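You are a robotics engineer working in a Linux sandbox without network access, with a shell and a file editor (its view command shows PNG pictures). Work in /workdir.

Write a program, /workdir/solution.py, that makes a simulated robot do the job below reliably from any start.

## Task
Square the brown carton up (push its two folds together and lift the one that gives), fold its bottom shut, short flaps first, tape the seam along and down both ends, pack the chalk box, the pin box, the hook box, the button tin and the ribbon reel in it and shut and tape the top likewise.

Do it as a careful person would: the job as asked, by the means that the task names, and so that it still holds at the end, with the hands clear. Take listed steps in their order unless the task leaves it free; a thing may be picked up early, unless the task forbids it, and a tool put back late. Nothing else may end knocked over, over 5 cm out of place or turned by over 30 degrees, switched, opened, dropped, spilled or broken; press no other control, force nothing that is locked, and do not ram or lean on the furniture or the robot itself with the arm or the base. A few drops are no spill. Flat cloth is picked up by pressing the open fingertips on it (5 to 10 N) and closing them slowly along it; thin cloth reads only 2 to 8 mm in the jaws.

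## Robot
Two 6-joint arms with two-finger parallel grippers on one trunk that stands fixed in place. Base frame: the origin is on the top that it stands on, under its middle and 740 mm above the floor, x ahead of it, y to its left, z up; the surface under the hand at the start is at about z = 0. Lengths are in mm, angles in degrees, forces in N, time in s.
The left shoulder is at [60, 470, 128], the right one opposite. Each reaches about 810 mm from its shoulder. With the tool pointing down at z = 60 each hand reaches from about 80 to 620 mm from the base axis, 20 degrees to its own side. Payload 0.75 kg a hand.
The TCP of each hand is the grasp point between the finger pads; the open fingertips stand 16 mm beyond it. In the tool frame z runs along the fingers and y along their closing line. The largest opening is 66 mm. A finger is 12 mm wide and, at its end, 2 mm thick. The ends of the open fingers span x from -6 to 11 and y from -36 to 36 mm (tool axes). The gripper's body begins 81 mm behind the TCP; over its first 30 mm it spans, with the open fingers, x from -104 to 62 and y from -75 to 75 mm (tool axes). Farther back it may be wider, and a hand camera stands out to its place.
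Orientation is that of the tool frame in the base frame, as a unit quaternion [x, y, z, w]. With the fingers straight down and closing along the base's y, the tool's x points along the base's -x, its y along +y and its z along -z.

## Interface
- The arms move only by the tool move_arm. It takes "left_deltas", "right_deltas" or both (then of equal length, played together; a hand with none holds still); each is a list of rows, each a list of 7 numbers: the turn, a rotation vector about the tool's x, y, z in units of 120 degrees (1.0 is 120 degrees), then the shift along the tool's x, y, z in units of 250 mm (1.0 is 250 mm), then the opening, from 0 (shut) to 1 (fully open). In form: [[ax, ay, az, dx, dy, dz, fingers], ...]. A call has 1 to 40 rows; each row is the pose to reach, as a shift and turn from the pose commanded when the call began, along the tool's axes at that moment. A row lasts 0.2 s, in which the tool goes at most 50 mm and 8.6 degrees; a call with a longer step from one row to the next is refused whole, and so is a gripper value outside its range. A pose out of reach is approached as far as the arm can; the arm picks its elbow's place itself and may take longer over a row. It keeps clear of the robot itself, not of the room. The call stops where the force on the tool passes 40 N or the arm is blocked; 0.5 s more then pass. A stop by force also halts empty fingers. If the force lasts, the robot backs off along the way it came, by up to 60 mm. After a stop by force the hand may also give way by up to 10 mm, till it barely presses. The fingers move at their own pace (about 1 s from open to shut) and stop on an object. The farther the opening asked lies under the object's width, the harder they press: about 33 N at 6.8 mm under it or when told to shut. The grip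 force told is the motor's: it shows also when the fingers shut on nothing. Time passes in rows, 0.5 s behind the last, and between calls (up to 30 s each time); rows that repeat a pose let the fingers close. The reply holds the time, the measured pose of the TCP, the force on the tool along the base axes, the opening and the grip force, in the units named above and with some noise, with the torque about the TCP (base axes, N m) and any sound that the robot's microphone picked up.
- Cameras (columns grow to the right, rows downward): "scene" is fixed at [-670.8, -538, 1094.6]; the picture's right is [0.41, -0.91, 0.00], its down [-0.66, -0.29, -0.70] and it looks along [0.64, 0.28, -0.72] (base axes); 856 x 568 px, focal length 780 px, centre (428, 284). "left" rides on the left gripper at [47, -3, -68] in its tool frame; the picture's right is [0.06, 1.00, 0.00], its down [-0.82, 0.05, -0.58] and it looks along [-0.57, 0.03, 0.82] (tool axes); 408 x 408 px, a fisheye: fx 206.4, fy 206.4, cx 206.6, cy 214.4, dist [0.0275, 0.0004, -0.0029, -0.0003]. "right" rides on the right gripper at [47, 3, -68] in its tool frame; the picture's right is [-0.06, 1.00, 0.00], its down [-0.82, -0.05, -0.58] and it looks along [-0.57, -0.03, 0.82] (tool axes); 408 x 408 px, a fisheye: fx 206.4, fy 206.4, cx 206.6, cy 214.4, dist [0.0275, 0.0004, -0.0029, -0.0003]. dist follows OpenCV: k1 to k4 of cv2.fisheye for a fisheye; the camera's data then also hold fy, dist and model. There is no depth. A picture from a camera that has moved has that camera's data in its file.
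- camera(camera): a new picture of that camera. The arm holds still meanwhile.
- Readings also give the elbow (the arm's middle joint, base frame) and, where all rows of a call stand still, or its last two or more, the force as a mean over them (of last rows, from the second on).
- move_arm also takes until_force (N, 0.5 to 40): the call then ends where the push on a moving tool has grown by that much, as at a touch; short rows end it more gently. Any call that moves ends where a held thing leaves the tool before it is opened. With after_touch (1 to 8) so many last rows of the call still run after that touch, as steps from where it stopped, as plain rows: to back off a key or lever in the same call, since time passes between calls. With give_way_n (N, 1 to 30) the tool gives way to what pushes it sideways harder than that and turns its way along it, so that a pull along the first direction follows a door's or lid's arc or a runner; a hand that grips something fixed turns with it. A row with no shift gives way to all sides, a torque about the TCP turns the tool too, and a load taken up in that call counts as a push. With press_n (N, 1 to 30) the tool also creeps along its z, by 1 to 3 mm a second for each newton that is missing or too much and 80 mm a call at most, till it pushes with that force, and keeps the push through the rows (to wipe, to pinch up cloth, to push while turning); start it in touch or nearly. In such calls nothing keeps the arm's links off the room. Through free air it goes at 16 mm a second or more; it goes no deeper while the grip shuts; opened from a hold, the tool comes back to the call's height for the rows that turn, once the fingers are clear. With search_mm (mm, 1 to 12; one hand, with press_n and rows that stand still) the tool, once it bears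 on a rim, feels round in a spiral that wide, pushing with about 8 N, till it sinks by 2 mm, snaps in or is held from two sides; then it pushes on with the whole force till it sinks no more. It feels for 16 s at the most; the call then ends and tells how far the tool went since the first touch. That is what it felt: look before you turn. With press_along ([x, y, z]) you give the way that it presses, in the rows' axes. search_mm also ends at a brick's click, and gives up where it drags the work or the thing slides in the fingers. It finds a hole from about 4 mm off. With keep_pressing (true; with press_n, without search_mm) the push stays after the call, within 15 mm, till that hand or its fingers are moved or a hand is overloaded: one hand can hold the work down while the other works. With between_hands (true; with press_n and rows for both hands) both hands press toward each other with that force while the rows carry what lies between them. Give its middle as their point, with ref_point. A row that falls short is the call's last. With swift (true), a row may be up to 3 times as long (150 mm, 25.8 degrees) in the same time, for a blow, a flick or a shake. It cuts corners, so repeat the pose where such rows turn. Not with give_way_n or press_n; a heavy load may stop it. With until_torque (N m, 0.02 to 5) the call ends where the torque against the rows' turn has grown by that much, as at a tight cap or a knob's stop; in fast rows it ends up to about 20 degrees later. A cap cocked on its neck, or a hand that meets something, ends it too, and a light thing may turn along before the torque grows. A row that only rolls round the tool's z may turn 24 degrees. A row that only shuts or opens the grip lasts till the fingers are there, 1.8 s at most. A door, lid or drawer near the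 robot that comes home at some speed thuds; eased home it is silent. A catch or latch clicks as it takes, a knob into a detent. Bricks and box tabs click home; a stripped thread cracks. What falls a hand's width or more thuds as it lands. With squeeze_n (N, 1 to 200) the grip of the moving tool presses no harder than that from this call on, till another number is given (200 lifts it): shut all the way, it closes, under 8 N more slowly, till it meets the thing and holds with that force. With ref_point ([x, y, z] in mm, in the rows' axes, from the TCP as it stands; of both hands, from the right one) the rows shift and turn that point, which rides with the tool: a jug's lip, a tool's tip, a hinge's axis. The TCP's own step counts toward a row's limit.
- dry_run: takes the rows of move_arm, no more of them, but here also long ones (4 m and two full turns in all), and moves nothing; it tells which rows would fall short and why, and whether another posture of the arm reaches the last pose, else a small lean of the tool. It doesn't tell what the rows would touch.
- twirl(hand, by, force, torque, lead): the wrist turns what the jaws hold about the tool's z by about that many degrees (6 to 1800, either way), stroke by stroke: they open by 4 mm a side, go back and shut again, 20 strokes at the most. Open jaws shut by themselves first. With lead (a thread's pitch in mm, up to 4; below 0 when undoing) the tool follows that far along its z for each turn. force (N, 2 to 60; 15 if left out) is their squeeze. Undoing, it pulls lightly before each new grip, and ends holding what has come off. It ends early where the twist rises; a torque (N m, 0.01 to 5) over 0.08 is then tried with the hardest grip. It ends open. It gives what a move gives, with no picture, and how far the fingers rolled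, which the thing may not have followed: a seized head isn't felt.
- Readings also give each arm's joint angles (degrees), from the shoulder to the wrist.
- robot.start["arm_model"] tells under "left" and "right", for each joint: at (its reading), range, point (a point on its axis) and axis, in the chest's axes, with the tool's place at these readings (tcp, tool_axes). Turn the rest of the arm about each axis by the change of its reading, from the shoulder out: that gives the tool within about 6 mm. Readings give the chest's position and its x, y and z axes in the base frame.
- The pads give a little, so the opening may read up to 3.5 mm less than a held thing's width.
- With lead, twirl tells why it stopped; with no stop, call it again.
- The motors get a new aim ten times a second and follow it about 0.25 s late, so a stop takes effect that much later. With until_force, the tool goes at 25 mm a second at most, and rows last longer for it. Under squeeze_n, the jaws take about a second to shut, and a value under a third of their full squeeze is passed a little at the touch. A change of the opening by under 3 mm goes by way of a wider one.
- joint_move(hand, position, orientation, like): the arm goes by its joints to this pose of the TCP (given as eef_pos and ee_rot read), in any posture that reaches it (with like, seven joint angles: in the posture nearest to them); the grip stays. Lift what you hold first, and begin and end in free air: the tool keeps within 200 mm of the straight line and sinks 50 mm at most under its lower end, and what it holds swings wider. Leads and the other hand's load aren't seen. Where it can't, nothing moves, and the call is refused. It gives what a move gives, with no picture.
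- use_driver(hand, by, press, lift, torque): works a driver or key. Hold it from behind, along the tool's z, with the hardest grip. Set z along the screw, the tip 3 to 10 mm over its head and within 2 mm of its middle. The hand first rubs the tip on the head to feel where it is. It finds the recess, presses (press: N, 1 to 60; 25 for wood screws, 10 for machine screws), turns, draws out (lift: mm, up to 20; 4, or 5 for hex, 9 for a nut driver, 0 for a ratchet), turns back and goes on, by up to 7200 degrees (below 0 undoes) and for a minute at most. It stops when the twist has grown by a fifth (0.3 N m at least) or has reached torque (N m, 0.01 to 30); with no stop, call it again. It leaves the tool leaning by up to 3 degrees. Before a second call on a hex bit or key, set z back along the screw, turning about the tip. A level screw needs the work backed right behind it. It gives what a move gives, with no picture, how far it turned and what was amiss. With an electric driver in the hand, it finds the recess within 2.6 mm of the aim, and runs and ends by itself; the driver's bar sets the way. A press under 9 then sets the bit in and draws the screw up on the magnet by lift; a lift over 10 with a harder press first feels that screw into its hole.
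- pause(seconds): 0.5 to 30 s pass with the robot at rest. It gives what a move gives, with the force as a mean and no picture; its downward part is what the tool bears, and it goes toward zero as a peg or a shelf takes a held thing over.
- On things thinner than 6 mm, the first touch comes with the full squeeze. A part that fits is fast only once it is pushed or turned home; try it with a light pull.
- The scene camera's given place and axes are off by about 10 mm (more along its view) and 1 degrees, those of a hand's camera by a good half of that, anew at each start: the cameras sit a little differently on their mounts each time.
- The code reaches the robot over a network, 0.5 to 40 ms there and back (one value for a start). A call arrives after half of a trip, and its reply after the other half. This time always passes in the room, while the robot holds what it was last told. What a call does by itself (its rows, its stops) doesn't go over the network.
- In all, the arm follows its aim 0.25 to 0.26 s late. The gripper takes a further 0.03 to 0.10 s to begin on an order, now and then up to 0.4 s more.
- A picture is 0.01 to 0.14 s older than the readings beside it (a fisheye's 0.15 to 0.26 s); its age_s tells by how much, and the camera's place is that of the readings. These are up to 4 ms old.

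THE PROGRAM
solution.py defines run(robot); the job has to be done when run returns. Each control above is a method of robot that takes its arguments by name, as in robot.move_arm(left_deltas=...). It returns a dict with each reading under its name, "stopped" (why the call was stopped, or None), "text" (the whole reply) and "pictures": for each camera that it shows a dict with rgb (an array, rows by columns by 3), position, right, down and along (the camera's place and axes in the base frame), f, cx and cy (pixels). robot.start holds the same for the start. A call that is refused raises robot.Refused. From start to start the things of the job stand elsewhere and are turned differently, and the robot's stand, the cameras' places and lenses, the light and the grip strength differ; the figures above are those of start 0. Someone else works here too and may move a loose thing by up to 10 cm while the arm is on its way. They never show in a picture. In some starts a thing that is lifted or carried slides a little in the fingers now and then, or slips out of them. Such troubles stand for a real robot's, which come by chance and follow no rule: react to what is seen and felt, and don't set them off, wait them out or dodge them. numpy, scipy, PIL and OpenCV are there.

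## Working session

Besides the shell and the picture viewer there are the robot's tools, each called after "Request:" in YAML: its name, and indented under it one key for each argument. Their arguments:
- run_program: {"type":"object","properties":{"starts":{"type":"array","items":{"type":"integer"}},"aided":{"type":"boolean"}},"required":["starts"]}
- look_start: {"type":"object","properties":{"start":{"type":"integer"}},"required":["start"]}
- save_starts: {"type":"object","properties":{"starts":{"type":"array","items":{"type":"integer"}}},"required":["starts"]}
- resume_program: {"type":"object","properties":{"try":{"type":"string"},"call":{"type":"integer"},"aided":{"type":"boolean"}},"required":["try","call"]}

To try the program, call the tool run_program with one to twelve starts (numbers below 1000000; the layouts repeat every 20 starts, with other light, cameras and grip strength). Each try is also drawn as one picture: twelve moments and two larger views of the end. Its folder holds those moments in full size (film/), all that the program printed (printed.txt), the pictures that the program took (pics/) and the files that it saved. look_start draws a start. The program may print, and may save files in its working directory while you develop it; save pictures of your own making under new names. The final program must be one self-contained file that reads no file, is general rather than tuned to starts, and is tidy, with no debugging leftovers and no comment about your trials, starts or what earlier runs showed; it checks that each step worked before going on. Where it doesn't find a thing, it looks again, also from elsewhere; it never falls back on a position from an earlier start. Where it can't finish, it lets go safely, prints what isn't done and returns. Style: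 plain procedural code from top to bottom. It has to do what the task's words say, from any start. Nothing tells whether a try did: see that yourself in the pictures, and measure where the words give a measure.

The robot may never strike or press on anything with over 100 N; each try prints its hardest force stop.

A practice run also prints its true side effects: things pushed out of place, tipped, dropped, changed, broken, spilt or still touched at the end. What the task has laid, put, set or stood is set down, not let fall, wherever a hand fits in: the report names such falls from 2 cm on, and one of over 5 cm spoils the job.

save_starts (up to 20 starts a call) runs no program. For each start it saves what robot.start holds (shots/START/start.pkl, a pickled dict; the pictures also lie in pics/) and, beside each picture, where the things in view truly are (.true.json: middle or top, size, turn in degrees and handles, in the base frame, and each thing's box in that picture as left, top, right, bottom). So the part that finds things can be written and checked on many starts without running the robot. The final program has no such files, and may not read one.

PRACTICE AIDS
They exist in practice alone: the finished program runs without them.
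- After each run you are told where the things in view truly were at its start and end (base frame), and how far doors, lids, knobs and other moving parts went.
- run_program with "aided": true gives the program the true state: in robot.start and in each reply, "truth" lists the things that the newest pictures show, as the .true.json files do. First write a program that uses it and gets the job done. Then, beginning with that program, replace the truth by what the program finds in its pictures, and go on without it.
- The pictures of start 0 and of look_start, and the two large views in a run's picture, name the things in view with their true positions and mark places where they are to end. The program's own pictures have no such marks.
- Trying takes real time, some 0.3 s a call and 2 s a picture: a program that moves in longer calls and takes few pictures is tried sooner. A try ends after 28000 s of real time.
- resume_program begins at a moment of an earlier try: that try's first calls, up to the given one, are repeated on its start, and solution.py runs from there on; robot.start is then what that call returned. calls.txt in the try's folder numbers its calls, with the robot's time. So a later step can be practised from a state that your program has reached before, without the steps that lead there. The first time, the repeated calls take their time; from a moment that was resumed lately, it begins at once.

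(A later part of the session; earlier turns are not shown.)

```bash
cd /workdir; sed -n 440,840p src/p3.py; cat dev/w.py dev/mk.sh dev/ed.py
```

```text
    rig.opening[LEFT] = 50
    swing(left=at(10, 45))
    move(left=at(25, 20))
    settle(LEFT)
    move(left=[at(45), at(70), at(90), at(90, -20)], mm=8, hold=1)
    away = shifted(rig.aim[RIGHT], Z * 50 - b * 50)
    move(right=[away, shifted(away, Z * 60 - b * 80)])


def shut_flaps(middle, flaps):
    """Folds those that are still open, the short ones first. Returns the carton, with the left hand holding it shut."""
    box, flaps = see_carton(WORK, middle, flaps)
    if min(flaps[2:]) < 82 and max(flaps[:2]) > -15:
        spread_long_flaps(box, middle, 85)
        box, flaps = see_carton(box, middle, (-33, -33, *flaps[2:]))
    if min(flaps[2:]) < 82:
        fold_short_flaps(box, middle)
        box, flaps = see_carton(box, middle, (*flaps[:2], 92, 92))
    if min(flaps[2:]) < 82:
        raise Trouble('a short flap has sprung back')
    if max(flaps[:2]) < 0:
        box = bring_to_work(box, middle, flaps)
    elif max(apart(box, WORK)[0] / 4, apart(box, WORK)[1]) > 5:
        box = slide_carton(box, middle, [WORK])
    fold_long_flaps(box, middle)
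    box, flaps = see_carton(box, middle, (50, 88, 92, 92), [LEFT])
    if flaps[0] < 30 or flaps[1] < 70:
        raise Trouble('a long flap has not gone down')
    hold_long_flaps(box, middle)
    box, flaps = see_carton(box, middle, SHUT, [RIGHT])
    if min(flaps) < 70:
        raise Trouble('a long flap has slipped from the hand')
    return box


# ---------------------------------------------------------------- the tape gun

def in_reach(hand, poses):
    return 'fall short' not in rig.robot.dry_run(**{hand + '_deltas': rows_for(hand, poses)})['text']


def take_gun(box, middle):
    """Brings it to the carton and returns its pose in the tool's frame. A gun too near the arm's base is first slid outwards.

    It is lifted with a light grip, so that it droops to its rest and cannot do so later."""
    gun = see_gun(placed(50, -680, 0), sure=False)
    for slides_left in (2, 1, 0):
        grasp = gun_grasp(gun)
        swing(right=shifted(grasp, Z * 130))
        if not slides_left or in_reach(RIGHT, [shifted(grasp, Y * 5)]):
            break
        goal = shifted(gun, -Y * 18)
        spot = HUB + Z * 54
        slide(RIGHT, spot, towards_shoulder(RIGHT, gun, spot), [gun, goal], 50, 14)
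        gun = see_gun(goal)
    rig.opening[RIGHT] = 58
    move(right=shifted(grasp, Z * 40))
    settle(RIGHT)
    move(right=grasp, hold=1)
    settle(RIGHT)
    take_hold(RIGHT, 'tape gun', 23, 18)
    rig.taken[RIGHT] = rig.gun_home = rig.gun_home or rig.taken[RIGHT]
    nudge(RIGHT, Z * 110, mm=15, hold=2)
    nudge(RIGHT, Z * 40, mm=15, squeeze_n=200)
    held = see_grip()
    nudge(RIGHT, Z * 120)
    swing(right=gun_at(box, middle, held, *BESIDE_CARTON))
    return see_grip(held)


def gun_at(box, middle, held, place, lean):
    """The tool pose that puts the roller at a place on the lid, with the gun leaning towards the robot."""
    a, b = box.R[:, 0], box.R[:, 1]
    roller = Pose(local(box, *place) + Z * (middle + LID), turn(b, -lean) @ np.column_stack([-Z, a, -b]))
    return chained(roller, inverse(Pose(local(held, *ROLLER), held.R)))


# The roller's aim: along the seam, over the lid, and the gun's lean. The aim lies inside the carton, and the arm's give
# turns that into the pressure that makes the tape stick. At the far end the stretched arm sags by about 20 mm.
BESIDE_CARTON = (0, -235, 150), 30
UP_FAR_END = [(134, -28, 12), (105, -26, 6), (86, -21, 5), (86, -9, 7), (88, 3, 11)]
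ROUND_FAR_EDGE = [(92, 15, 20), (98, 27, 28)]
ONTO_LID = [(86, 30, 22), (80, 14, 16)]
FAR_HALF = [(76, 2, 12), (48, 0, 12), (18, -2, 12)]
NEAR_HALF = [(-14, -5, 15), (-46, -11, 20), (-74, -17, 27), (-98, -22, 34), (-114, -25, 40)]
ROUND_NEAR_EDGE = [(-138, -8, 52), (-146, 2, 58), (-140, -8, 58)]
ONTO_NEAR_END = [(-124, -10, 58), (-110, -4, 58), (-98, 3, 58)]
GUN_SWAY = 4.  # how far left of its reckoned place the weight of the gun bends the roller


def steady_from_side(box, middle):
    """The left hand leaves the seam to the gun, and presses on the left flap instead."""
    a, b = box.R[:, 0], box.R[:, 1]
    back = b * cos(30) + a * sin(30)
    hold = tips_at(local(box, -20, 58, middle + LID + 3), slanted(-back, 48, back))
    lifted = shifted(rig.aim[LEFT], Z * (pose_of(LEFT).p[2] + 35 - rig.aim[LEFT].p[2]))
    rig.opening[LEFT] = 30
    move(left=[lifted, shifted(lifted, b * 90), shifted(hold, Z * 40), shifted(hold, Z * 12)])
    settle(LEFT)
    press_down(LEFT, 18)


def tape_seam(box, middle, held):
    """Up the far end, along the seam and down the near end, where setting the gun upright cuts the tape.

    Tells whether the strip is whole. The hand is aimed by the grip seen in the air; a load pries the gun from that."""
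    a, b = box.R[:, 0], box.R[:, 1]
    trim = -Y * GUN_SWAY

    def at(along, height, lean):
        return gun_at(box, middle, held, trim + [along, 0, height], lean)

    def roller():
        return (local(chained(pose_of(RIGHT), pried), *ROLLER) - local(box, 0, -GUN_SWAY, middle + LID)) @ box.R

    def roll(*steps, force=None):
        """Each step is repeated till the roller is on the seam, and bears on the lid with that force."""
        for step in steps:
            for _ in range(4):
                move(right=at(*step), mm=6, deg=2.5, hold=1)
                aside, missing = roller()[1], force - force_on(RIGHT)[2] if force else 0
                trim[1:] = np.clip(trim[1:] - [0.7 * aside, missing], [-40, -20], 25)
                if abs(aside) < 6 and missing < 4:
                    break

    def roll_till(reached, first, change, most, force=None):
        for step in first + np.outer(range(most), change):
            roll(step, force=force)
            if reached():
                return step
        raise Trouble('the tape gun does not do its work')

    press_down(LEFT, 16)
    move(right=[at(150, 40, 28), at(156, -5, 22), at(148, -28, 16)], hold=2)
    held = pried = see_grip(held)
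    trim[2] = np.clip(-48 - roller()[2], -10, 15)
    rig.heard.clear()
    roll(*UP_FAR_END)
    begun = rig.heard[-1:] == ['rip']
    rig.heard.clear()
    roll(*ROUND_FAR_EDGE)
    roll_till(lambda: roller()[0] < 108 and roller()[2] > 5, (96, 37, 28), (0, 5, 0), 8)
    held = pried = see_grip(held)
    trim[2] = 0
    roll(*ONTO_LID)
    roll(*FAR_HALF, force=9)
    steady_from_side(box, middle)
    pried = see_grip(pried)
    roll(*NEAR_HALF, force=7)
    pried = see_grip(pried)
    roll_till(lambda: roller()[0] < -90, (-124, -27, 44), (-7, 0, 0), 10, force=6)
    trim[2] = 0
    roll(*ROUND_NEAR_EDGE)
    held = pried = see_grip(held)
    rips = len(rig.heard) + 2
    trim += [0, -10, np.clip(-16 - roller()[2], -15, 15) * 0.8]
    roll(*ONTO_NEAR_END)
    low = roll_till(lambda: roller()[2] < -33, (-88, 0, 58), (0, -5, 0), 12)
    roll_till(lambda: rig.heard[-1:] != ['rip'], low + (0, 8, -6), (0, 4, -4), 7)
    nudge(RIGHT, -a * 55 - b * 15, mm=10)
    nudge(RIGHT, Z * 90 - b * 70, mm=15)
    lifted = shifted(rig.aim[LEFT], Z * 50)
    move(left=[lifted, shifted(lifted, Z * 50 + X * 80 + Y * 40)])
    swing(right=gun_at(box, middle, held, *BESIDE_CARTON))
    return begun and rig.heard[:rips] == ['rip'] * rips


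def shut_and_tape(middle, flaps):
    box = retried(shut_flaps, middle, flaps)
    whole = tape_seam(box, middle, retried(take_gun, box, middle, hands=[RIGHT]))
    put_back(RIGHT)
    box, flaps = see_carton(box, middle, SHUT)
    if not whole or min(flaps) < 70:
        raise Trouble('the tape has not stuck all the way')
    return box


# ---------------------------------------------------------------- turning over and sliding

def turn_over(box):
    """Pinches the long walls between one left and two right fingertips and rolls the carton about that line.

    It lags behind the right hand, which therefore rolls by more than half a turn."""
    def both(angle, height, share, gap):
        place = between(box, shifted(WORK, -4 * X), share)
        a, b = place.R[:, 0], place.R[:, 1]
        centre = local(place, z=height) - (a * 8 + b * 22) * max(0, sin(angle))
        pivot = pointing(-b - Z * tan(35) - a * tan(25), -Z) @ turn(Z, 240)
        up, pitch = turn(b, -angle) @ (Z * cos(15) - a * sin(15)), 32 * cos(angle)
        roller = pointing(b * cos(pitch) - up * sin(pitch), up)
        return tips_at(centre + b * (82 + gap), pivot), tips_at(centre - b * (82 + gap), roller)

    def go(*stages, **options):
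        left, right = zip(*[both(*stage) for stage in stages])
        move(left=list(left), right=list(right), **options)

    rig.opening.update(left=0, right=FULL_OPENING)
    swing(*[shifted(pose, Z * 60) for pose in both(-12, 130, 0, 22)])
    go((-12, 102, 0, 25), (-12, 102, 0, 15))
    settle(LEFT, RIGHT)
    go((-12, 102, 0, -8), mm=5, hold=1)
    go(*[(angle, height, share, -8) for angle, height, share in (
        (-12, 137, 0), (10, 165, 0.2), (45, 180, 0.4), (90, 190, 0.6), (135, 190, 0.8), (165, 170, 1), (188, 145, 1))], mm=15, deg=6)
    go((188, 105, 1, -8), (182, 68, 1, -7), mm=6, hold=1)
    go((182, 72, 1, 20), mm=8)
    go((180, 190, 1, 30))


def turn_upright(box):
    for _ in range(3):
        tried(turn_over, box)
        if tried(see_carton, WORK, UPRIGHT, UP):
            return
        box, _ = see_carton(WORK, BOTTOM_UP, SHUT)
    raise Trouble('the carton does not turn over')


OFF_BOARD_PLACE = [placed(184, -22, 15), placed(178, -32, -20), placed(141, -130, -20), placed(141, -190, -12), placed(160, -250, -5)]


def slide_carton(box, middle, way):
    """Slides it between both hands, which bear on its long walls."""
    def both(place, gap, rise=7):
        b, height, y = place.R[:, 1], middle + rise, place.p[1]
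        return (tips_at(local(place, 0, HALF_WIDTH + 5 + gap, height), slanted(-b, np.interp(y, [-140, -35], [62, 25]), b)),
                tips_at(local(place, 0, -HALF_WIDTH - 7 - gap, height), slanted(b, np.interp(y, [-250, -190], [9, 15]), -b)))

    def go(*stages, **options):
        left, right = zip(*[both(*stage) for stage in stages])
        move(left=list(left), right=list(right), **options)

    rig.opening.update(left=FULL_OPENING, right=FULL_OPENING)
    swing(*both(box, 15, 82))
    go((box, 15))
    settle(LEFT, RIGHT)
    go((box, -9), mm=5)
    go(*[(place, -9) for place in way], mm=12, deg=3, hold=1)
    go((way[-1], 4, 12), (way[-1], 4, 112), mm=15)
    return way[-1]


def slide_off_board_place(box):
    for _ in range(3):
        tried(slide_carton, box, UPRIGHT, [place for place in OFF_BOARD_PLACE if place.p[1] < box.p[1] + 25])
        swing(left=PARKED)
        box, _ = see_carton(OFF_BOARD_PLACE[-1], UPRIGHT, SHUT, [RIGHT])
        if box.p[1] < OFF_BOARD_PLACE[-1].p[1] + 25:
            return
    raise Trouble('the carton does not slide out of the way')


# ---------------------------------------------------------------- packing

OUT_OF_THE_WAY = Pose(np.array([230., -400., 280.]), DOWN)  # for the right hand


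def grasp_room(name, grasp, items, box):
    """The least clearance of a grasp: from the arm's limits and base, the other items and the carton's flaps."""
    half = ITEMS[name].width / 2 + 18
    fingers = grasp.p + np.array([[x, y, 0] for x in (-10, 10) for y in (-half, half)]) @ grasp.R.T
    room = [2 * joint_room(LEFT, shifted(grasp, Z * rise)) for rise in (0, 45)]
    room += [base_room(LEFT, grasp) + 12, flap_room(grasp, box) + 4]
    room += [gap_to(other, item, fingers).min() + 8 for other, item in items.items() if other != name]
    return min(room)


def item_grasp(item, bracket_side, lean):
    out = turn(Z, bracket_side)[:, 0]
    return Pose(item.p + Z * 24 - out * 8 * sin(lean), slanted(out, lean, -out))


def best_grasp(name, items, box):
    """Returns the clearance, the compass direction of the hand's bracket and the lean."""
    item = items[name]
    sides = range(0, 360, 20) if ITEMS[name].round else (yaw_of(item), yaw_of(item) + 180)
    return max((min(grasp_room(name, item_grasp(item, side, lean), items, box), 22 - abs(lean - 22) / 10), side, lean)
               for side in sides for lean in (16, 22, 28))


def pick(name, item, side, lean):
    size = ITEMS[name]
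    rig.opening[LEFT] = min(FULL_OPENING, size.width + 18)
    grasp = item_grasp(item, side, lean)
    swing(left=Pose(np.array([245., 185., 200.]), grasp.R))
    move(left=shifted(grasp, Z * 45), hold=1)
    settle(LEFT)
    close_up = fit_item([look(LEFT)], name, item, 20)
    seen = close_up.pose if close_up.match > 0.55 else item
    if not size.round:
        side += wrapped(yaw_of(seen) - yaw_of(item), 180)
    grasp = item_grasp(seen, side, lean)
    move(left=shifted(grasp, Z * 30), hold=1)
    settle(LEFT)
    touch(LEFT, item.p[2] + 19)
    rig.aim[LEFT] = Pose(pose_of(LEFT).p, grasp.R)
    nudge(LEFT, Z * 3)
    height = pose_of(LEFT).p[2] - item.p[2]
    if height > 36:
        raise Trouble(f'a finger has landed on the {name}')
    take_hold(LEFT, name, size.width, 20)
    nudge(LEFT, Z * 45, mm=15)
    move(left=Pose(np.array([245., 185., 205.]), grasp.R))
    return height


def place(name, box, floor, hang, lean):
    """Boxes are stacked right of the middle and round things left of it, clear of where the short flaps swing."""
    size = ITEMS[name]
    across = 33 if size.round else -35
    side = yaw_of(box) + (90 - 25 if size.round else -90)
    out = turn(Z, side)[:, 0]
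    goal = Pose(local(box, 0, across, floor + hang) - out * 8 * sin(lean), slanted(out, lean, -out))
    above = Pose(local(box, 0, across * 0.6, 205), slanted(out, 5, -out))
    swing(left=above)
    move(left=Pose(local(box, 0, across * 0.7, 130), slanted(out, 10, -out)), hold=1)
    settle(LEFT)
    move(left=shifted(goal, Z * 22), mm=12, hold=1)
    settle(LEFT)
    touch(LEFT, goal.p[2])
    rig.aim[LEFT] = Pose(pose_of(LEFT).p, goal.R)
    nudge(LEFT, Z)
    set_jaws(LEFT, min(FULL_OPENING, size.width + 14))
    del rig.taken[LEFT]
    move(left=[shifted(rig.aim[LEFT], Z * 50 - out * 8), above], mm=20)


def pack_item(name, others, bench):
    """The bench remembers the board, the carton, how high each stack in it is, and what has been picked up."""
    size, box = ITEMS[name], bench.box
    taken = outline(box, -HALF_LENGTH, HALF_LENGTH, HALF_WIDTH + 10)

    def worth(place, items):
        room = min(25, board_room(place, items, taken))
        return room if room < 3 else min(room + 10, best_grasp(name, items, box)[0])

    if name in bench.picked and lies_in(box, name):
        return
    bench.board, items = slide_board(*see_goods(bench.board, [name] + others), worth, 8, STATIONS, box)
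    items[name] = see_item(name, items[name], bench.board)
    _, side, lean = best_grasp(name, items, box)
    hang = pick(name, items[name], side, lean)
    bench.picked.add(name)
    bench.box, _ = see_carton(box, UPRIGHT, (-50, -50, -5, -5), [RIGHT])
    swing(right=OUT_OF_THE_WAY)
    place(name, bench.box, bench.floors[size.round], hang, lean)
    if not lies_in(bench.box, name):
        raise Trouble(f'the {name} is not in the carton')
    bench.floors[size.round] += size.height


def open_wide():
    """Spreads the upright carton's long flaps till the hand fits between them."""
    box, flaps = see_carton(WORK, UPRIGHT, UP)
    if max(flaps[:2]) > -38:
        spread_long_flaps(box, UPRIGHT, 110)
        box, flaps = see_carton(box, UPRIGHT, (-50, -50, 0, 0))
    if max(flaps[:2]) > -38:
        raise Trouble('a long flap is in the way')
    return box


def pack(board):
    """Returns where the board then lies."""
    bench = SimpleNamespace(box=retried(open_wide), board=board, floors={True: 6., False: 6.}, picked=set())
    swing(right=OUT_OF_THE_WAY)
    for count, name in enumerate(ITEMS):
        retried(pack_item, name, list(ITEMS)[count + 1:], bench)
    return bench.board


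# ---------------------------------------------------------------- the job

def do_job(undone):
    calibrate()
    home, items = see_goods(placed(240, 100, 0), ITEMS, sure=False)
    board = clear_board(home, items)
    stand_up(*square_up())
    undone.pop(0)
    box = retried(shut_and_tape, BOTTOM_UP, UP)
    undone.pop(0)
    turn_upright(box)
    board = pack(board)
    undone.pop(0)
    box = retried(shut_and_tape, UPRIGHT, (-50, -50, 0, 0))
    undone.pop(0)
    slide_off_board_place(box)
    return_board(home, board)
    undone.pop(0)


def run(robot):
    connect(robot)
    undone = ['squaring the carton up', 'shutting and taping its bottom', 'packing it', 'shutting and taping its top',
              'sliding the board back to its place']
    try:
        do_job(undone)
    except (Trouble, robot.Refused) as trouble:
        print(f'Stopped: {trouble}. Not done: {", ".join(undone)}.')
        tried(withdraw, hands=[])

# ================================================================ DEV WRAPPER
import pickle, traceback
DEV = SimpleNamespace(label=[], calls=[], pics=[], truth={}, seen={}, n=0, log=open('log.txt', 'w'), scene=1, fits=[], fix=0, taped=False)
_STD=('time_s','left_eef','left_ee_','left_con','left_ft','left_wid','left_grip','left_joint','left_elb','right_eef','right_ee_','right_con','right_ft','right_wid','right_grip','right_joint','right_elb','chest','left_mean','right_mean','stops so far','stopped in','left joints','right joints')
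MP={'brown carton':('centre',(0,0,-77)),'brown carton back wall':('centre',(0,0,77)),'brown carton left wall':('centre',(-112,0,0)),'brown carton right wall':('centre',(112,0,0))}
for _e,_s in (('top',1),('bottom',-1)):
    for _n,_p in (('front',(0,45.5,-77)),('back',(0,45.5,77)),('left',(-112,41.5,0)),('right',(112,41.5,0))): MP[f'brown carton {_n} {_e} flap']=('pivot',(_p[0],_p[1]*_s,_p[2]))
def _I(v): return ','.join(str(int(round(x))) for x in v)
def cpose(T):
    A=[];B=[]
    for n,(k,p) in MP.items():
        if n in T and k in T[n]: A.append(p); B.append(T[n][k])
    A=np.array(A,float);B=np.array(B,float); R=Rotation.align_vectors(B-B.mean(0),A-A.mean(0))[0].as_matrix()
    return B.mean(0)-R@A.mean(0),R
def cstate(T):
    s=' '.join(f"{n[13]}{n.split()[-2][0].upper() if 'flap' in n else 'W'}={t['now']:.0f}" for n,t in sorted(T.items()) if 'now' in t and n[13:] not in('back wall','right wall') and abs(t['now'])>3 or n=='brown carton left wall')
    w=T.get('brown carton left wall',{}).get('now',0)
    try:
        if abs(w-90)<12:
            c,R=cpose(T); s=f"c {_I(c)} yaw {wrapped(heading(R[:,0]),180):.0f} v {_I(R[:,1]*100)} "+s
        elif 'brown carton inside' in T:
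            t=T['brown carton inside']; s=f"in {_I(t['top'])} yaw {t['yaw']} "+s
    except Exception: pass
    return s
def say(*a):
    s=' '.join(str(x) for x in a); DEV.log.write('>> '+s+'\n')
import builtins
def print(*a): say('PRINT',DEV.n,*a); DEV.log.flush()
class Spy:
    def __init__(s, robot): s.r=robot; s.start=robot.start; s.Refused=robot.Refused
    def __getattr__(s, name):
        fn=getattr(s.r,name)
        def w(**k):
            r=fn(**k); DEV.n+=1; T={t['name']:t for t in r.get('truth',[])}; lab='/'.join(DEV.label)
            if name=='dry_run': DEV.log.write(f"{DEV.n} {lab} dry {r['text'][:200]}\n"); return r
            DEV.truth=T
            if name=='camera':
                DEV.seen.update(T); DEV.pics.append(dict(n=DEV.n,label=lab,cam=k['camera'],pic=r['pictures'][k['camera']],truth=T,read={a:b for a,b in rig.reading.items() if a not in('pictures','truth','text')}))
                DEV.log.write(f"{DEV.n} {lab} cam {k['camera']} {cstate(T)} {[l for l in r['text'].splitlines() if 'heard' in l] or ''}\n")
                return r
            e=' // '.join(l for l in r['text'].split('\n') if not l.startswith(_STD))
            hs=''
            for h in (LEFT,RIGHT):
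                if h+'_deltas' in k or name=='pause':
                    p=bent(h,Pose(np.array(r[h+'_eef_pos']),Rotation.from_quat(r[h+'_ee_rot']).as_matrix()),rig.error[h][:6]).p; hs+=f" {h[0]} {_I(p)} e {_I(p-rig.aim[h].p)} F {_I(r[h+'_contact_force'])} w{r[h+'_width']:.0f} |"
            if 'slide_board' in lab and 'trimmings board' in T: hs+=f" B {_I(T['trimmings board']['centre'][:2])} {T['trimmings board']['yaw']:.0f}"
            DEV.log.write(f"{DEV.n} {DEV.label[-1] if DEV.label else ''} t{r['time_s']:.0f}{hs} {cstate(T)} {'STOP '+r['stopped'][:60] if r['stopped'] else ''} {e[:160]}\n"); DEV.log.flush()
            if (r['stopped'] and 'until_force' not in k) or 'reach' in e or 'leant' in e or 'thud' in e: say(f'!{DEV.n}',lab,r['stopped'],e[:250])
            DEV.calls.append(dict(n=DEV.n,label=lab,aim={h:tuple(v) for h,v in rig.aim.items()},opening=dict(rig.opening),taken={h:tuple(v) for h,v in rig.taken.items()},home=rig.gun_home and tuple(rig.gun_home),read={a:b for a,b in r.items() if a!='pictures'}))
            return r
        return w
def scene(tag=''):
    """a scene picture, which also makes the truth list full"""
    if DEV.scene: DEV.label.append('scene'+tag); rig.robot.camera(camera='scene'); DEV.label.pop()
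def tsleeve(T):
    N=lambda n:T.get('brown carton '+n)
    w=N('left wall')['now'] if N('left wall') else 180-N('back wall')['now'] if N('back wall') else N('right wall')['now']
    if N('inside'): t=N('inside'); P=placed(*t['top'][:2],t['yaw']); return shifted(P,P.R[:,1]*40),w
    t=N('back wall'); P=placed(*t['centre'][:2],heading(t['axis'])+90)
    if P.R[1,0]>0: P=placed(*P.p[:2],yaw_of(P)+180)
    return shifted(P,-P.R[:,0]*150*cos(w)),w
def tcarton(T):
    c,R=cpose(T); P=alike(placed(c[0],c[1],heading(R[:,0])),WORK); end='bottom' if c[2]>90 else 'top'
    ang={}
    for n in('front','back','left','right'):
        t=T.get(f'brown carton {n} {end} flap'); loc=P.R.T@R@np.array(MP[f'brown carton {n} top flap'][1])*[1,1,0]
        key=('left' if loc[1]>0 else 'right') if n in('front','back') else ('far' if loc[0]>0 else 'near')
        ang[key]=t['now'] if t else np.nan
    return P,np.array([ang[k] for k in('left','right','far','near')])
def tthing(T,name):
    if name=='board': t=T['trimmings board']; return placed(*t['centre'][:2],t['yaw'])
    if name=='tape gun': t=T['red tape gun']; return placed(*t['handles'][0][:2],t['yaw'])
    t=T[name]; return shifted(placed(*t['centre'][:2],t['yaw']),Z*round(t['foot_top_z'][0]/12)*12)
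def gun_now(T,b):
    t=T['red tape gun']; H=np.array(t['handles'][0]); e=unit(np.array(t['centre'])-H); y=unit(np.cross(-b,e)); k=np.arctan2(17,94)
    Xg=e*np.cos(k)-y*np.sin(k); Yg=e*np.sin(k)+y*np.cos(k); return H+236*Xg-34*Yg,Xg
#ENDHELP
def end_views(box, middle):
    """The far end as the left hand sees it, and the near end as the right one does."""
    far = Pose(local(box, 185, 95, middle + 90), slanted(-Y, 10, unit(Y + 0.5 * X)))
    near = Pose(local(box, -225, -85, middle + 90), slanted(Y, 10, -unit(Y + 0.5 * X)))
    swing(left=shifted(far, Z * 90 - X * 40 + Y * 40), right=shifted(near, Z * 90 + X * 60 - Y * 50))
    views = look_from(left=far, right=near)
    swing(left=shifted(far, Z * 90 - X * 40 + Y * 40), right=shifted(near, Z * 90 + X * 60 - Y * 50))
    return views
def seen_now(n):
    T=dict(DEV.truth)
    for e in DEV.pics[-n:]: T.update(e['truth'])
    return T
def note(*a): DEV.log.write('>> '+' '.join(str(x) for x in a)+'\n')
def _err(P,Q,rnd=False): return np.r_[(P.p-Q.p)[:2],0 if rnd else wrapped(yaw_of(P)-yaw_of(Q),180)]
_see=see
def see(name,take,fit,near,sure=True):
    n0=len(DEV.pics); DEV.fits.append(dict(name=name,call=DEV.n,n0=n0,near=tuple(near),sure=sure,label='/'.join(DEV.label)))
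    try: f,views=_see(name,take,fit,near,sure)
    except Trouble:
        if not DEV.fix or not rig.robot.start.get('truth'): raise
        say('  NOT SEEN',name); f,views=Fit(Pose(near.p+X*999,near.R),np.zeros(5),0),take(near,0)
    DEV.fits[-1].update(n1=len(DEV.pics),nv=len(views),fit=(tuple(f.pose),f.values,f.match))
    try:
        T=seen_now(len(views)); tv=[]
        if name!='carton': P=tthing(T,name)
        elif 'see_sleeve' in DEV.label: P,w=tsleeve(T); tv=[w]
        else: P,ang=tcarton(T); tv=np.r_[T.get('brown carton left wall',{'now':90})['now']-90,ang]
        e=_err(f.pose,P,name in ITEMS and ITEMS[name].round); bad=np.linalg.norm(e[:2])>(18 if name=='tape gun' else 11) or abs(e[2])>5
        (say if bad else note)(f"  {DEV.n} see {name} err {_I(e)} m{f.match:.2f} pics {len(DEV.pics)-n0} val {_I(f.values)} true {' '.join(f'{x:.0f}' for x in tv)}"+' BAD'*int(bad))
        if bad and DEV.fix: f=Fit(P if name=='tape gun' or 'see_sleeve' in DEV.label else alike(P,near),np.nan_to_num(tv),1)
    except Exception as x: note('  no truth',name,f'm{f.match:.2f}',repr(x))
    return f,views
_fit_item=fit_item
def fit_item(views,name,near,reach):
    f=_fit_item(views,name,near,reach)
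    try:
        P=tthing(seen_now(len(views)),name); e=_err(f.pose,P,ITEMS[name].round); bad=(np.linalg.norm(e[:2])>9 or abs(e[2])>6)
        (say if bad and f.match>0.5 else note)(f"  {DEV.n} item {name} err {_I(e)} m{f.match:.2f}"+' BAD'*int(bad))
    except Exception: pass
    return f
_fit_grip=fit_grip
def fit_grip(view,tool):
    f=_fit_grip(view,tool)
    try:
        G=chained(tool,f.pose); t=seen_now(1)['red tape gun']
        note(f'  {DEV.n} grip m{f.match:.2f} val',_I(f.values),'roller',_I(local(f.pose,*ROLLER)),'err',_I(local(G,94,17,29)-t['centre']),'roller err',_I(local(G,*ROLLER)-gun_now(seen_now(1),-G.R[:,2])[0]))
    except Exception as x: note('no grip truth',repr(x))
    return f
_see_carton=see_carton
def see_carton(*a):
    r=_see_carton(*a); note('  flaps',_I(r[1]))
    if DEV.taped: DEV.taped=False; end_views(r[0],a[1])
    return r
_tape_seam=tape_seam
def tape_seam(*a):
    r=_tape_seam(*a); DEV.taped=True; note('whole',r); return r
_calibrate=calibrate
def calibrate():
    _calibrate(); note('cal',*[np.round(e,1).tolist() for e in rig.error.values()]); save_rig()
def save_rig(): pickle.dump(({h:tuple(m) for h,m in rig.mount.items()},rig.error),open('rig.pkl','wb'))
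def resume(run,n):
    """state of the program after call n of an earlier run"""
    m,rig.error=pickle.load(open(f'/workdir/runs/{run}/rig.pkl','rb')); rig.mount={h:Pose(*v) for h,v in m.items()}; save_rig()
    c=[c for c in pickle.load(open(f'/workdir/runs/{run}/calls.pkl','rb')) if c['n']<=n][-1]
    rig.aim={h:Pose(*v) for h,v in c['aim'].items()}; rig.opening=c['opening']; DEV.n=n; rig.taken={h:Pose(*v) for h,v in c.get('taken',{}).items()}; rig.gun_home=c.get('home') and Pose(*c['home'])
_lies_in=lies_in
def lies_in(box,name):
    r=_lies_in(box,name); t=seen_now(1).get(name); q=None if t is None else (np.array(t['centre'])-box.p)@box.R
    true=q is not None and abs(q[0])<110 and abs(q[1])<75
    (note if r==true else say)(f'  {DEV.n} lies_in {name} {r} true {true}',None if q is None else _I(q),None if t is None else t.get('yaw'),t and t.get('foot_top_z'))
    return true if DEV.fix and rig.robot.start.get('truth') else r
def _wrap(name,loud):
    fn=globals()[name]
    def w(*a,**k):
        DEV.label.append(name+(':'+a[0].split()[0] if a and isinstance(a[0],str) and a[0] in ITEMS else '')); n0=DEV.n
        try: r=fn(*a,**k)
        finally: lab=DEV.label.pop()
        if loud>1: scene(lab)
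        if loud: note(f"{n0+1}-{DEV.n} {lab} t{rig.reading['time_s']:.0f}",cstate(DEV.truth))
        return r
    globals()[name]=w
for _n in 'calibrate drag slide see_goods see_sleeve see_carton see_gun see_grip see_item squeeze_folds lift_fold bring_sleeve slide_board take_gun put_back pick end_views withdraw lies_in'.split():
    if _n in globals(): _wrap(_n,0)
for _n in 'open_sleeve overbend push_past_pole stand_on_top fold_short_flaps spread_long_flaps bring_to_work fold_long_flaps hold_long_flaps tape_seam turn_over slide_carton place'.split():
    if _n in globals(): _wrap(_n,2)
_run=run
def run(robot):
    try:
        if 'trial' in globals():
            spy=Spy(robot); spy.start=dict(robot.start); spy.start['pictures']={**{h:dict(right=X,down=Y,along=Z,position=Z) for h in SHOULDER},**robot.start.get('pictures',{})}
            connect(spy); DEV.truth={t['name']:t for t in robot.start.get('truth',[])}; trial()
        else: _run(Spy(robot))
    except BaseException: say('CRASH',traceback.format_exc()[-900:])
    finally:
        pickle.dump([dict(e,pic=dict(e['pic'],rgb=cv2.imencode('.webp',np.ascontiguousarray(e['pic']['rgb']),[cv2.IMWRITE_WEBP_QUALITY,101])[1])) for e in DEV.pics[20*('trial' not in globals()):]],open('pics.pkl','wb')); pickle.dump(DEV.fits,open('fits.pkl','wb')); pickle.dump(DEV.calls,open('calls.pkl','wb')); DEV.log.close()
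#!/bin/bash
# usage: dev/mk.sh [trial file]
cd /workdir; cat src/p1.py src/p2.py src/p3.py dev/w.py $1 > solution.py; python3 -m py_compile solution.py && echo built
def edit(path, *pairs):
    s=open(path).read()
    for old,new in pairs:
        assert s.count(old)==1,(path,old,s.count(old))
        s=s.replace(old,new)
    open(path,'w').write(s)
def between(path,a,b):
    s=open(path).read(); i=s.index(a); return s[i:s.index(b,i)] if b else s[i:]
```

```bash
cd /workdir; export OMP_NUM_THREADS=1; cat dev/gun6.py; cat dev/gun.py; cat dev/gun8.py; python3 dev/gun6.py 'runs/070*' | cut -c1-220 | head -50
```

```text
"""per taping: where the sounds were heard (true roller a or z)"""
import sys,re; sys.path.insert(0,'/workdir/dev')
from v import *
for run in runs(sys.argv[1]):
    load(run); C=pickle.load(open(f'/workdir/runs/{run}/calls.pkl','rb')); last=0; out=''
    for c in C:
        T={t['name']:t for t in c['read'].get('truth',[])}
        snd=''.join(w[0].upper() for w in re.findall(r'rip|snap',' '.join(l for l in c['read']['text'].split('\n') if 'heard' in l)))
        if 'tape_seam' not in c['label']:
            if snd: out+=f" [{c['label']} {snd}]"
            continue
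        try: P,_=tcarton(T); m=cpose(T)[0][2]; a,b=P.R[:,0],P.R[:,1]; p,Xg=gun_now(T,b)
        except Exception: out+=f' ?{snd}'*bool(snd); continue
        q=P.R.T@(p-P.p)-Z*(m+LID)
        if c['n']>last+20: out+=f"\n{run[9:]}{'B' if m>90 else 'T'}@{c['n']}:"
        last=c['n']
        if snd: out+=' '+(f"{q[0]:.0f}" if q[2]>2 else f"{'f' if q[0]>0 else 'n'}{-q[2]:.0f}")+snd.replace('R','',1 if snd=='R' else 0)+(f"(b{q[1]:.0f})" if abs(q[1])>9 else '')
    print(out,end='')
print()
import sys; sys.path.insert(0,'/workdir/dev')
from v import *
run=sys.argv[1]; load(run); C=pickle.load(open(f'/workdir/runs/{run}/calls.pkl','rb'))
for c in C:
    if not int(sys.argv[2])<=c['n']<=int(sys.argv[3]): continue
    T={t['name']:t for t in c['read'].get('truth',[])}
    if 'red tape gun' not in T: continue
    P,_=tcarton(T); m=cpose(T)[0][2]; a,b=P.R[:,0],P.R[:,1]; p,Xg=gun_now(T,b); rig.reading=c['read']
    q=P.R.T@(p-P.p)-Z*(m+LID); ty=pose_of(RIGHT).R[:,1]
    print(c['n'],'roller',I(q),'lean',I([np.degrees(np.arcsin(Xg@a)),np.degrees(np.arcsin(Xg@b))]),'hand lean',I([np.degrees(np.arcsin(-ty[2]))]),'w',c['read']['right_width'],'F',I(P.R.T@force_on(RIGHT)),[l for l in c['read']['text'].split('\n') if 'heard' in l])
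"""per taping: carton shift (a,b,yaw) by the far wall, left force; est-true of roller a at landing"""
import sys,re; sys.path.insert(0,'/workdir/dev')
from v import *
for run in runs(sys.argv[1]):
    m,rig.error=pickle.load(open(f'/workdir/runs/{run}/rig.pkl','rb'))
    C=pickle.load(open(f'/workdir/runs/{run}/calls.pkl','rb'))
    idx=[i for i,c in enumerate(C) if c['label'].endswith('tape_seam')]
    if not idx: continue
    for g in np.split(idx,np.where(np.diff(idx)>8)[0]+1):
        P0=None; rows=[]
        for i in g:
            c=C[i]; T={t['name']:t for t in c['read'].get('truth',[])}; rig.reading=c['read']
            try: P,_=tcarton(T); cc,R=cpose(T); p,Xg=gun_now(T,P.R[:,1])
            except Exception: continue
            P0=P0 or P; q=P.R.T@(p-P.p)-Z*(cc[2]+LID); rows.append((q,P0.R.T@(P.p-P0.p),yaw_of(P)-yaw_of(P0),P.R.T@force_on(LEFT),np.degrees(np.arccos(abs(R[2,1]))),c['read']['right_grip_force'],cc[2],np.degrees(np.arcsin(Xg@P.R[:,0]))-np.degrees(np.arcsin(-pose_of(RIGHT).R[2,1]))))
        far=[r for r in rows if 110<r[0][0]<130 and r[0][2]<5]; lid=[r for r in rows if 0<r[0][0]<110 and 5<r[0][2]<10.5]
        if not far or not lid: continue
        print(f"{run[9:]}@{C[g[0]]['n']}{'B' if far[0][6]>90 else 'T'} grip {far[0][5]:.0f} shift",I(far[-1][1][:2]),f"yaw {far[-1][2]:.1f} tilt {max(r[4] for r in far):.1f} leftF",I(far[len(far)//2][3]),f"pry {max(r[7] for r in far):.1f} land {lid[0][0][0]:.0f} end shift",I(rows[-1][1][:2]),f"{rows[-1][2]:.1f}")
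```

```bash
cd /workdir; export OMP_NUM_THREADS=1; python3 dev/gun6.py '070*' | cut -c1-200 | head -50; python3 dev/gun8.py '070*' | head -50
```

```text
140B@329: f50(b-11) f33 f16 118 77 50 17 -16 -42RR -64 -76 -94 n25 n43 n50S
140T@766: f48 f52SR f46SR f29 f13 80 56 24 -8 -35RR -57 -72 -97 n23 n45 n50SR n51S
141B@402: f55 f31 f15 119 76 52 23 -8 -32 -47 -71 -91 -97 n22 n28 n44 n48S
142B@284: 92 68 35 33 7 -17 -35 -62RR -78 -107 n35 n45 n56S(b-12)
142B@407: f34 88SR 66 38 8 -17 -41RR -63 -81 -93 n24 n45 n42S
142B@527: f41 f35 84SR 54 24 -10 -27 -44 -67 -83 -96 n28 n42 n49S
144B@284: f47(b-13) f32 f14 79 47 18 16 -14 -40 -62 -95 n20 n27 n45 n47S
144T@659: f53RSR f48SR 76SR 51 23 22 -10 -34RR -72RR -97 n21 n27 n46 n51SR n48S
144T@786: f54RSR f49SR 85SR 66 36 5 -16RR -36 -60 -77 -89 n30 n43 n50SRS
144T@905: f53RSR f44SR f29 76 77 56 22 -9 -32 -44 -74 -98 n20 n28 n45(b-11) n47SRSR(b-14) n45S(b-13)
145B@314: f43(b-13) f28 f12 76 53 22 -7 -32 -54 -73 -93RR n19 n28 n44 n47S
145T@686: f44 f42 f12 75 54 23 -7 -36RR -54 -73 -98 n22 n43 n50SR n47SRS
147B@246: f38 f23 79 57 23 -8 -36 -54 -73 -87 -98 n23(b9) n47 n44S
147T@724: f49 f31 f13 84 60 30 -3 -30 -52 -70 -85 -93 n26 n44 n50SR n48SRS
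148B@287: f54 f28 f13 87 65 33 3 -23RR -43 -63 -80 n20(b-10) n28 n43(b-11) n46S(b-10)
148B@434: f52 f28 f12 85 65 35 3 -21RR -38 -62 -83 -91 n28 n45(b-11) n48S(b-11)
148T@841: f49 f41 f11 73SR 52 20 -9 -35 -50 -70 -87 -96 n19 n24 n47 n49SRS
148T@979: f45 f40 f9 75 74 51 23 -7 -36 -47 -72 -87 -98 n20 n28 n47 n49SRSRS(b-10)
151B@276: f35 87 61 31 -3 -31 -48 -66 -86 -93 n24 n44 n50S
154B@311: f33 71SR 45 15 -17 -19(b-9) -37 -75RR -103 n18 n23 n46 n49S(b-9)
154B@439: f49 80SR 52 22(b-9) 19(b-11) -10 -32 -44 -65 -85 -95 n20 n24 n43 n48S
154B@562: f49 71SR 39(b-12) 11(b-11) -21(b-10) -43 -75RR -94 n28 n42(b-10) n57S(b-13)
156B@299: f57 f32 f16 117 78 53 22 -8 -35 -53 -72 -89 -99 n23 n42 n47S
156T@671: f45(b-10) f52SR f46SR f13 75 53 20 -9 -36RR -75RR -90 n18 n27 n44 n46SRSR n43S
157B@277: f53 f30 81SR 56 26 -5 -23 -43 -67 -85 -94 n20 n26 n44 n46S
157B@399: f57 f31 74 75 53 20 -8 -33 -50 -75RR -101 n20 n22 n43 n42S
157T@824: f45 f40 f10 73 51(b-9) 21 -6 -31 -49 -76RR -91 n25 n45 n41S
158B@245: f56 f31 f15 79 58(b-10) 28 -0 -3 -41RR -65 -87 -95 n21 n28 n43 n52S
158T@621: f47 f51SR f43SR f28 72SR(b10) 45 12 -16 -40RR -53 -73 -91 n19 n24 n43 n50SR(b-11) n47SRS(b-12)
158T@747: f46 f51SR f45SR f28 79SR 59(b-10) 56 34 1 -18 -41 -67 -82 -95 n25 n42(b-9) n52SR(b-11) n49S(b-11)
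140@329B grip 32 shift  -0.5   1.0 yaw -0.2 tilt 0.1 leftF  -1.9  -0.6  17.6 pry 4.4 land 78 end shift   0.6   2.4 0.0
140@766T grip 33 shift  -0.1  -0.2 yaw 0.2 tilt nan leftF  -0.4   5.1  16.3 pry 4.0 land 80 end shift  -0.9  -2.3 1.4
141@402B grip 32 shift  -0.0   0.0 yaw -0.1 tilt 0.2 leftF  -0.7  -0.6  14.7 pry 4.1 land 76 end shift   2.1   1.2 0.3
142@284B grip 22 shift  -0.4  -0.1 yaw -0.2 tilt 0.1 leftF   0.4  -0.8  16.8 pry 2.9 land 92 end shift   0.3   2.4 -0.0
142@407B grip 22 shift  -0.4  -0.1 yaw -0.2 tilt 0.1 leftF  -1.1   0.7  18.8 pry 5.5 land 105 end shift   7.7  -0.9 1.3
142@527B grip 22 shift  -0.4  -0.0 yaw -0.2 tilt 0.1 leftF  -1.4   1.2  19.8 pry 4.6 land 83 end shift   8.4   1.5 1.4
144@284B grip 27 shift  -0.7  -0.4 yaw -0.4 tilt 0.3 leftF  -1.4  -2.9  15.7 pry 5.0 land 79 end shift  -0.4   0.5 -0.4
144@659T grip 26 shift  -0.1  -0.1 yaw 0.1 tilt 0.0 leftF  -0.8   5.1  19.2 pry 5.0 land 76 end shift   1.0  -2.3 1.1
144@786T grip 27 shift  -0.1  -0.4 yaw 0.1 tilt 0.0 leftF  -2.1   3.8  19.3 pry 4.6 land 104 end shift   1.0  -2.4 1.7
144@905T grip 27 shift  -0.1  -0.5 yaw 0.1 tilt 0.0 leftF  -0.9   3.4  17.9 pry 4.7 land 76 end shift   1.7  -0.4 0.5
145@314B grip 32 shift  -0.2   0.1 yaw -0.0 tilt 0.0 leftF  -2.1   0.0  17.9 pry 3.5 land 76 end shift   1.2   2.7 0.2
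145@686T grip 31 shift  -0.1  -0.3 yaw 0.1 tilt 0.1 leftF  -1.4   5.2  19.0 pry 3.5 land 75 end shift   1.6  -1.0 1.3
147@246B grip 33 shift  -0.1   0.0 yaw 0.0 tilt 0.1 leftF  -0.5   1.0  18.6 pry 4.1 land 79 end shift   2.4  -0.2 0.7
147@724T grip 33 shift  -0.1  -0.2 yaw -0.0 tilt 0.0 leftF   0.1   3.7  15.5 pry 4.0 land 86 end shift   6.8  -3.7 3.3
148@287B grip 24 shift  -0.1   1.0 yaw -0.2 tilt 0.1 leftF  -2.7  -1.4  14.3 pry 4.1 land 87 end shift   3.7   2.4 1.0
148@434B grip 24 shift   0.2   0.8 yaw -0.1 tilt 0.1 leftF  -2.3  -0.1  16.9 pry 4.8 land 86 end shift   1.0   3.0 0.3
148@841T grip 24 shift   0.2  -0.8 yaw -0.1 tilt 0.0 leftF  -1.1   3.4  15.5 pry 4.3 land 73 end shift   1.8  -2.5 1.7
148@979T grip 24 shift   0.0  -0.1 yaw -0.0 tilt 0.0 leftF  -1.6   2.2  16.0 pry 5.5 land 106 end shift  -0.0  -1.1 0.6
151@276B grip 30 shift   0.0  -0.3 yaw -0.0 tilt 0.2 leftF  -0.9   1.4  19.3 pry 3.8 land 85 end shift   0.9  -0.5 0.3
154@311B grip 23 shift  -0.1  -0.8 yaw 0.1 tilt 0.1 leftF  -1.3  -0.1  15.2 pry 5.7 land 71 end shift   0.2   4.1 0.2
154@439B grip 23 shift   0.0   0.0 yaw 0.0 tilt 0.0 leftF  -1.7  -0.6  20.6 pry 4.1 land 82 end shift   5.7   2.1 1.4
154@562B grip 23 shift   0.0   0.1 yaw 0.0 tilt 0.1 leftF  -1.6   1.1  19.9 pry 5.8 land 73 end shift   0.5   2.6 0.1
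156@299B grip 32 shift  -0.1  -0.3 yaw -0.1 tilt 0.1 leftF  -1.9   0.2  19.6 pry 4.1 land 78 end shift   4.2  -1.5 0.8
156@671T grip 33 shift   0.0   0.0 yaw 0.0 tilt 0.0 leftF  -1.8   6.0  19.0 pry 5.8 land 108 end shift   1.3  -0.1 0.5
157@277B grip 25 shift   0.0   0.0 yaw 0.0 tilt 0.1 leftF  -1.7   1.2  20.0 pry 4.6 land 81 end shift   2.6  -0.4 0.6
157@399B grip 25 shift  -0.2  -0.3 yaw -0.0 tilt 0.1 leftF  -1.1   0.1  19.1 pry 5.7 land 75 end shift   3.7  -0.5 1.1
157@824T grip 25 shift  -0.2  -0.4 yaw -0.0 tilt 0.1 leftF  -1.2   5.5  20.8 pry 6.2 land 102 end shift   2.3  -3.1 1.4
158@245B grip 23 shift  -0.5  -0.6 yaw -0.3 tilt 0.1 leftF  -1.7   1.0  20.1 pry 5.5 land 102 end shift   0.0   1.8 -0.3
158@621T grip 22 shift  -0.0  -0.1 yaw -0.1 tilt 0.0 leftF  -0.5   5.2  16.9 pry 6.2 land 73 end shift  -0.4  -1.8 1.2
158@747T grip 23 shift   0.3   0.0 yaw 0.1 tilt 0.1 leftF  -1.5   3.4  18.0 pry 6.1 land 96 end shift   0.2  -0.3 0.3/workdir/dev/gun8.py:15: RuntimeWarning: invalid value encountered in arccos
  P0=P0 or P; q=P.R.T@(p-P.p)-Z*(cc[2]+LID); rows.append((q,P0.R.T@(P.p-P0.p),yaw_of(P)-yaw_of(P0),P.R.T@force_on(LEFT),np.degrees(np.arccos(abs(R[2,1]))),c['read']['right_grip_force'],cc[2],np.degrees(np.arcsin(Xg@P.R[:,0]))-np.degrees(np.arcsin(-pose_of(RIGHT).R[2,1]))))
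```

```bash
cd /workdir; export OMP_NUM_THREADS=1; python3 dev/gun.py 070_start154 288 314 | cut -c1-150; echo; python3 dev/gun.py 070_start144 636 662 | cut -c1-150; echo;  python3 dev/gun.py 070_start145 292 317 | cut -c1-150
```

```text
288 roller -83.9 -610.0 -216.7 lean  77.7  -6.8 hand lean  -0.0 w 49.7 F  -0.6   0.8   0.0 []
289 roller -84.0 -610.0 -216.8 lean  77.7  -6.8 hand lean  -0.1 w 49.6 F   0.5  -0.9  10.1 []
290 roller -83.9 -609.9 -216.8 lean  77.7  -6.8 hand lean  -0.2 w 49.7 F   1.2   0.1  14.9 []
291 roller -87.8 -622.5 -216.8 lean  77.4  -7.3 hand lean  -0.4 w 49.7 F   2.3   7.6  17.9 []
292 roller -89.3 -626.3 -216.8 lean  77.3  -7.4 hand lean  -0.3 w 49.7 F   1.6   7.0  13.1 []
293 roller -89.2 -626.3 -216.7 lean  77.3  -7.3 hand lean  -0.3 w 49.7 F   1.0   6.7  13.9 []
294 roller -89.3 -626.3 -216.8 lean  77.3  -7.4 hand lean  -0.1 w 49.8 F   0.2   0.4  -1.6 []
295 roller -89.9 -626.0 -216.8 lean  77.3  -7.4 hand lean   0.0 w 65.6 F   0.5  -0.8  -2.0 []
297 roller -90.1 -625.8 -216.8 lean  77.3  -7.4 hand lean   0.5 w 65.6 F  -1.0  -2.0   0.9 []
299 roller -90.1 -625.8 -216.8 lean  77.3  -7.4 hand lean   0.2 w 57.7 F  -0.5  -0.1   0.6 []
300 roller -90.1 -625.8 -216.8 lean  77.3  -7.4 hand lean  -0.1 w 57.7 F  -1.4  -0.1   1.2 []
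301 roller -90.1 -625.8 -216.8 lean  77.3  -7.4 hand lean  -0.2 w 57.7 F  -0.1  -0.1   1.9 []
302 roller -90.1 -625.8 -216.8 lean  77.3  -7.4 hand lean  -0.0 w 57.7 F   1.3   0.1   0.8 []
303 roller -89.6 -625.3 -216.8 lean  76.9  -8.0 hand lean   0.3 w 21.9 F   0.1  -1.3   0.4 []
304 roller -110.3 -617.6 -149.7 lean  65.1  -5.9 hand lean   1.0 w 21.8 F   0.1   0.3  -6.3 []
305 roller -113.1 -619.9 -110.3 lean  64.8  -6.4 hand lean   1.1 w 21.8 F   0.4  -1.1  -6.0 []
307 roller -116.6 -624.4   6.6 lean  64.2  -6.3 hand lean   1.4 w 21.8 F  -0.3   0.2  -4.7 []
308 roller  -7.8 -300.0 107.6 lean  15.7  -9.9 hand lean  18.1 w 21.8 F   0.6  -0.2  -3.8 []
309 roller   1.8 -233.5 133.8 lean  26.9  -0.7 hand lean  27.5 w 21.8 F   0.2  -0.3  -5.0 []
311 roller   1.5 -233.4 134.9 lean  27.0  -0.8 hand lean  27.6 w 21.8 F   0.3  -0.5  -5.2 []
312 roller   3.0 -233.4 135.4 lean  27.3  -0.8 hand lean  27.6 w 21.8 F  -0.6  -1.0  -5.7 []
313 roller   2.5 -233.3 135.4 lean  27.3  -0.8 hand lean  27.7 w 21.8 F   0.4  -0.5  -4.2 []
314 roller   3.0 -232.7 135.4 lean  27.3  -0.8 hand lean  27.7 w 21.8 F   0.3   0.6  -5.2 []

643 roller -70.1 -674.6 -142.8 lean  66.3 -21.2 hand lean  -0.3 w 65.9 F   0.4  -1.4   2.1 []
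645 roller -70.1 -674.6 -142.8 lean  66.3 -21.2 hand lean   0.7 w 65.9 F  -1.7  -2.1   0.9 []
647 roller -70.1 -674.6 -142.8 lean  66.3 -21.2 hand lean   0.6 w 57.9 F  -1.1   0.2   0.4 []
648 roller -70.1 -674.6 -142.8 lean  66.3 -21.2 hand lean   0.3 w 57.9 F  -0.6  -1.8  -0.3 []
649 roller -70.1 -674.6 -142.8 lean  66.3 -21.2 hand lean  -0.2 w 57.9 F   0.2  -1.4   0.6 []
650 roller -70.1 -674.6 -142.8 lean  66.3 -21.2 hand lean   0.2 w 57.9 F  -0.6  -1.0  -0.1 []
651 roller -68.9 -673.9 -142.8 lean  66.3 -21.2 hand lean   0.5 w 21.9 F  -2.6  -0.1   1.3 []
652 roller -94.8 -667.3 -81.7 lean  56.4 -19.5 hand lean   0.9 w 21.9 F   1.3   1.1  -5.4 []
653 roller -94.8 -667.3 -43.7 lean  56.4 -19.5 hand lean   1.2 w 21.5 F  -0.2  -1.1  -6.5 []
655 roller -96.2 -671.0  78.9 lean  56.3 -19.9 hand lean   0.8 w 21.5 F   2.1   1.2  -7.1 []
656 roller -13.4 -359.1 125.7 lean   6.0 -16.6 hand lean  11.7 w 21.5 F   2.4   0.2  -1.3 []
657 roller  10.6 -237.8 142.0 lean  28.4  -0.8 hand lean  27.8 w 21.5 F   1.2   0.9  -1.6 []
659 roller 150.2  -6.6 -44.3 lean  14.5  -1.2 hand lean  14.0 w 21.5 F  -4.1  -2.7  -5.8 []
661 roller 135.2  -8.5 -48.3 lean  10.8  -1.7 hand lean  10.3 w 21.5 F  -3.1  -2.7  -6.0 []
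662 roller 138.6  -2.5 -48.3 lean  11.1  -1.2 hand lean  10.3 w 21.5 F  -4.1  -3.0  -5.9 []

300 roller -83.1 -680.7 -216.8 lean  65.4 -22.1 hand lean   1.3 w 66.0 F  -0.8  -1.4  -0.1 []
302 roller -83.1 -680.7 -216.8 lean  65.4 -22.1 hand lean   0.5 w 58.0 F   0.2  -0.4   1.4 []
303 roller -83.1 -680.7 -216.8 lean  65.4 -22.1 hand lean   0.5 w 58.0 F   0.0   0.5   0.5 []
304 roller -83.1 -680.7 -216.8 lean  65.4 -22.1 hand lean   0.1 w 58.0 F  -0.0  -0.4   0.4 []
305 roller -83.1 -680.7 -216.8 lean  65.4 -22.1 hand lean   0.3 w 58.0 F  -0.6  -2.4  -1.9 []
306 roller -82.3 -680.2 -216.8 lean  64.9 -22.7 hand lean   0.6 w 22.1 F   0.3  -1.5   0.4 []
307 roller -102.5 -673.4 -147.8 lean  57.9 -20.4 hand lean   1.3 w 21.8 F   0.1  -1.5  -5.8 []
308 roller -102.7 -674.3 -107.8 lean  57.9 -20.4 hand lean   0.9 w 21.7 F   0.0  -0.6  -5.5 []
310 roller -105.7 -679.2  13.3 lean  57.1 -21.0 hand lean   0.7 w 21.7 F   0.6   0.9  -6.0 []
311 roller -20.8 -346.5  99.6 lean   6.4 -15.7 hand lean  12.6 w 21.7 F   0.9   0.4  -5.4 []
312 roller  -0.9 -237.8 136.9 lean  27.6  -1.5 hand lean  27.6 w 21.7 F   0.8   0.6  -3.9 []
314 roller 146.0 -11.1 -47.0 lean  14.9  -2.2 hand lean  14.7 w 21.7 F  -4.0  -2.6  -6.6 []
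316 roller 133.5  -8.5 -47.3 lean  11.1  -1.9 hand lean  11.1 w 21.7 F  -4.6  -3.5  -7.2 []
317 roller 126.4 -12.6 -42.6 lean   8.9  -2.0 hand lean   7.8 w 21.8 F  -1.3  -4.2  -7.3 ['heard: rip']
```

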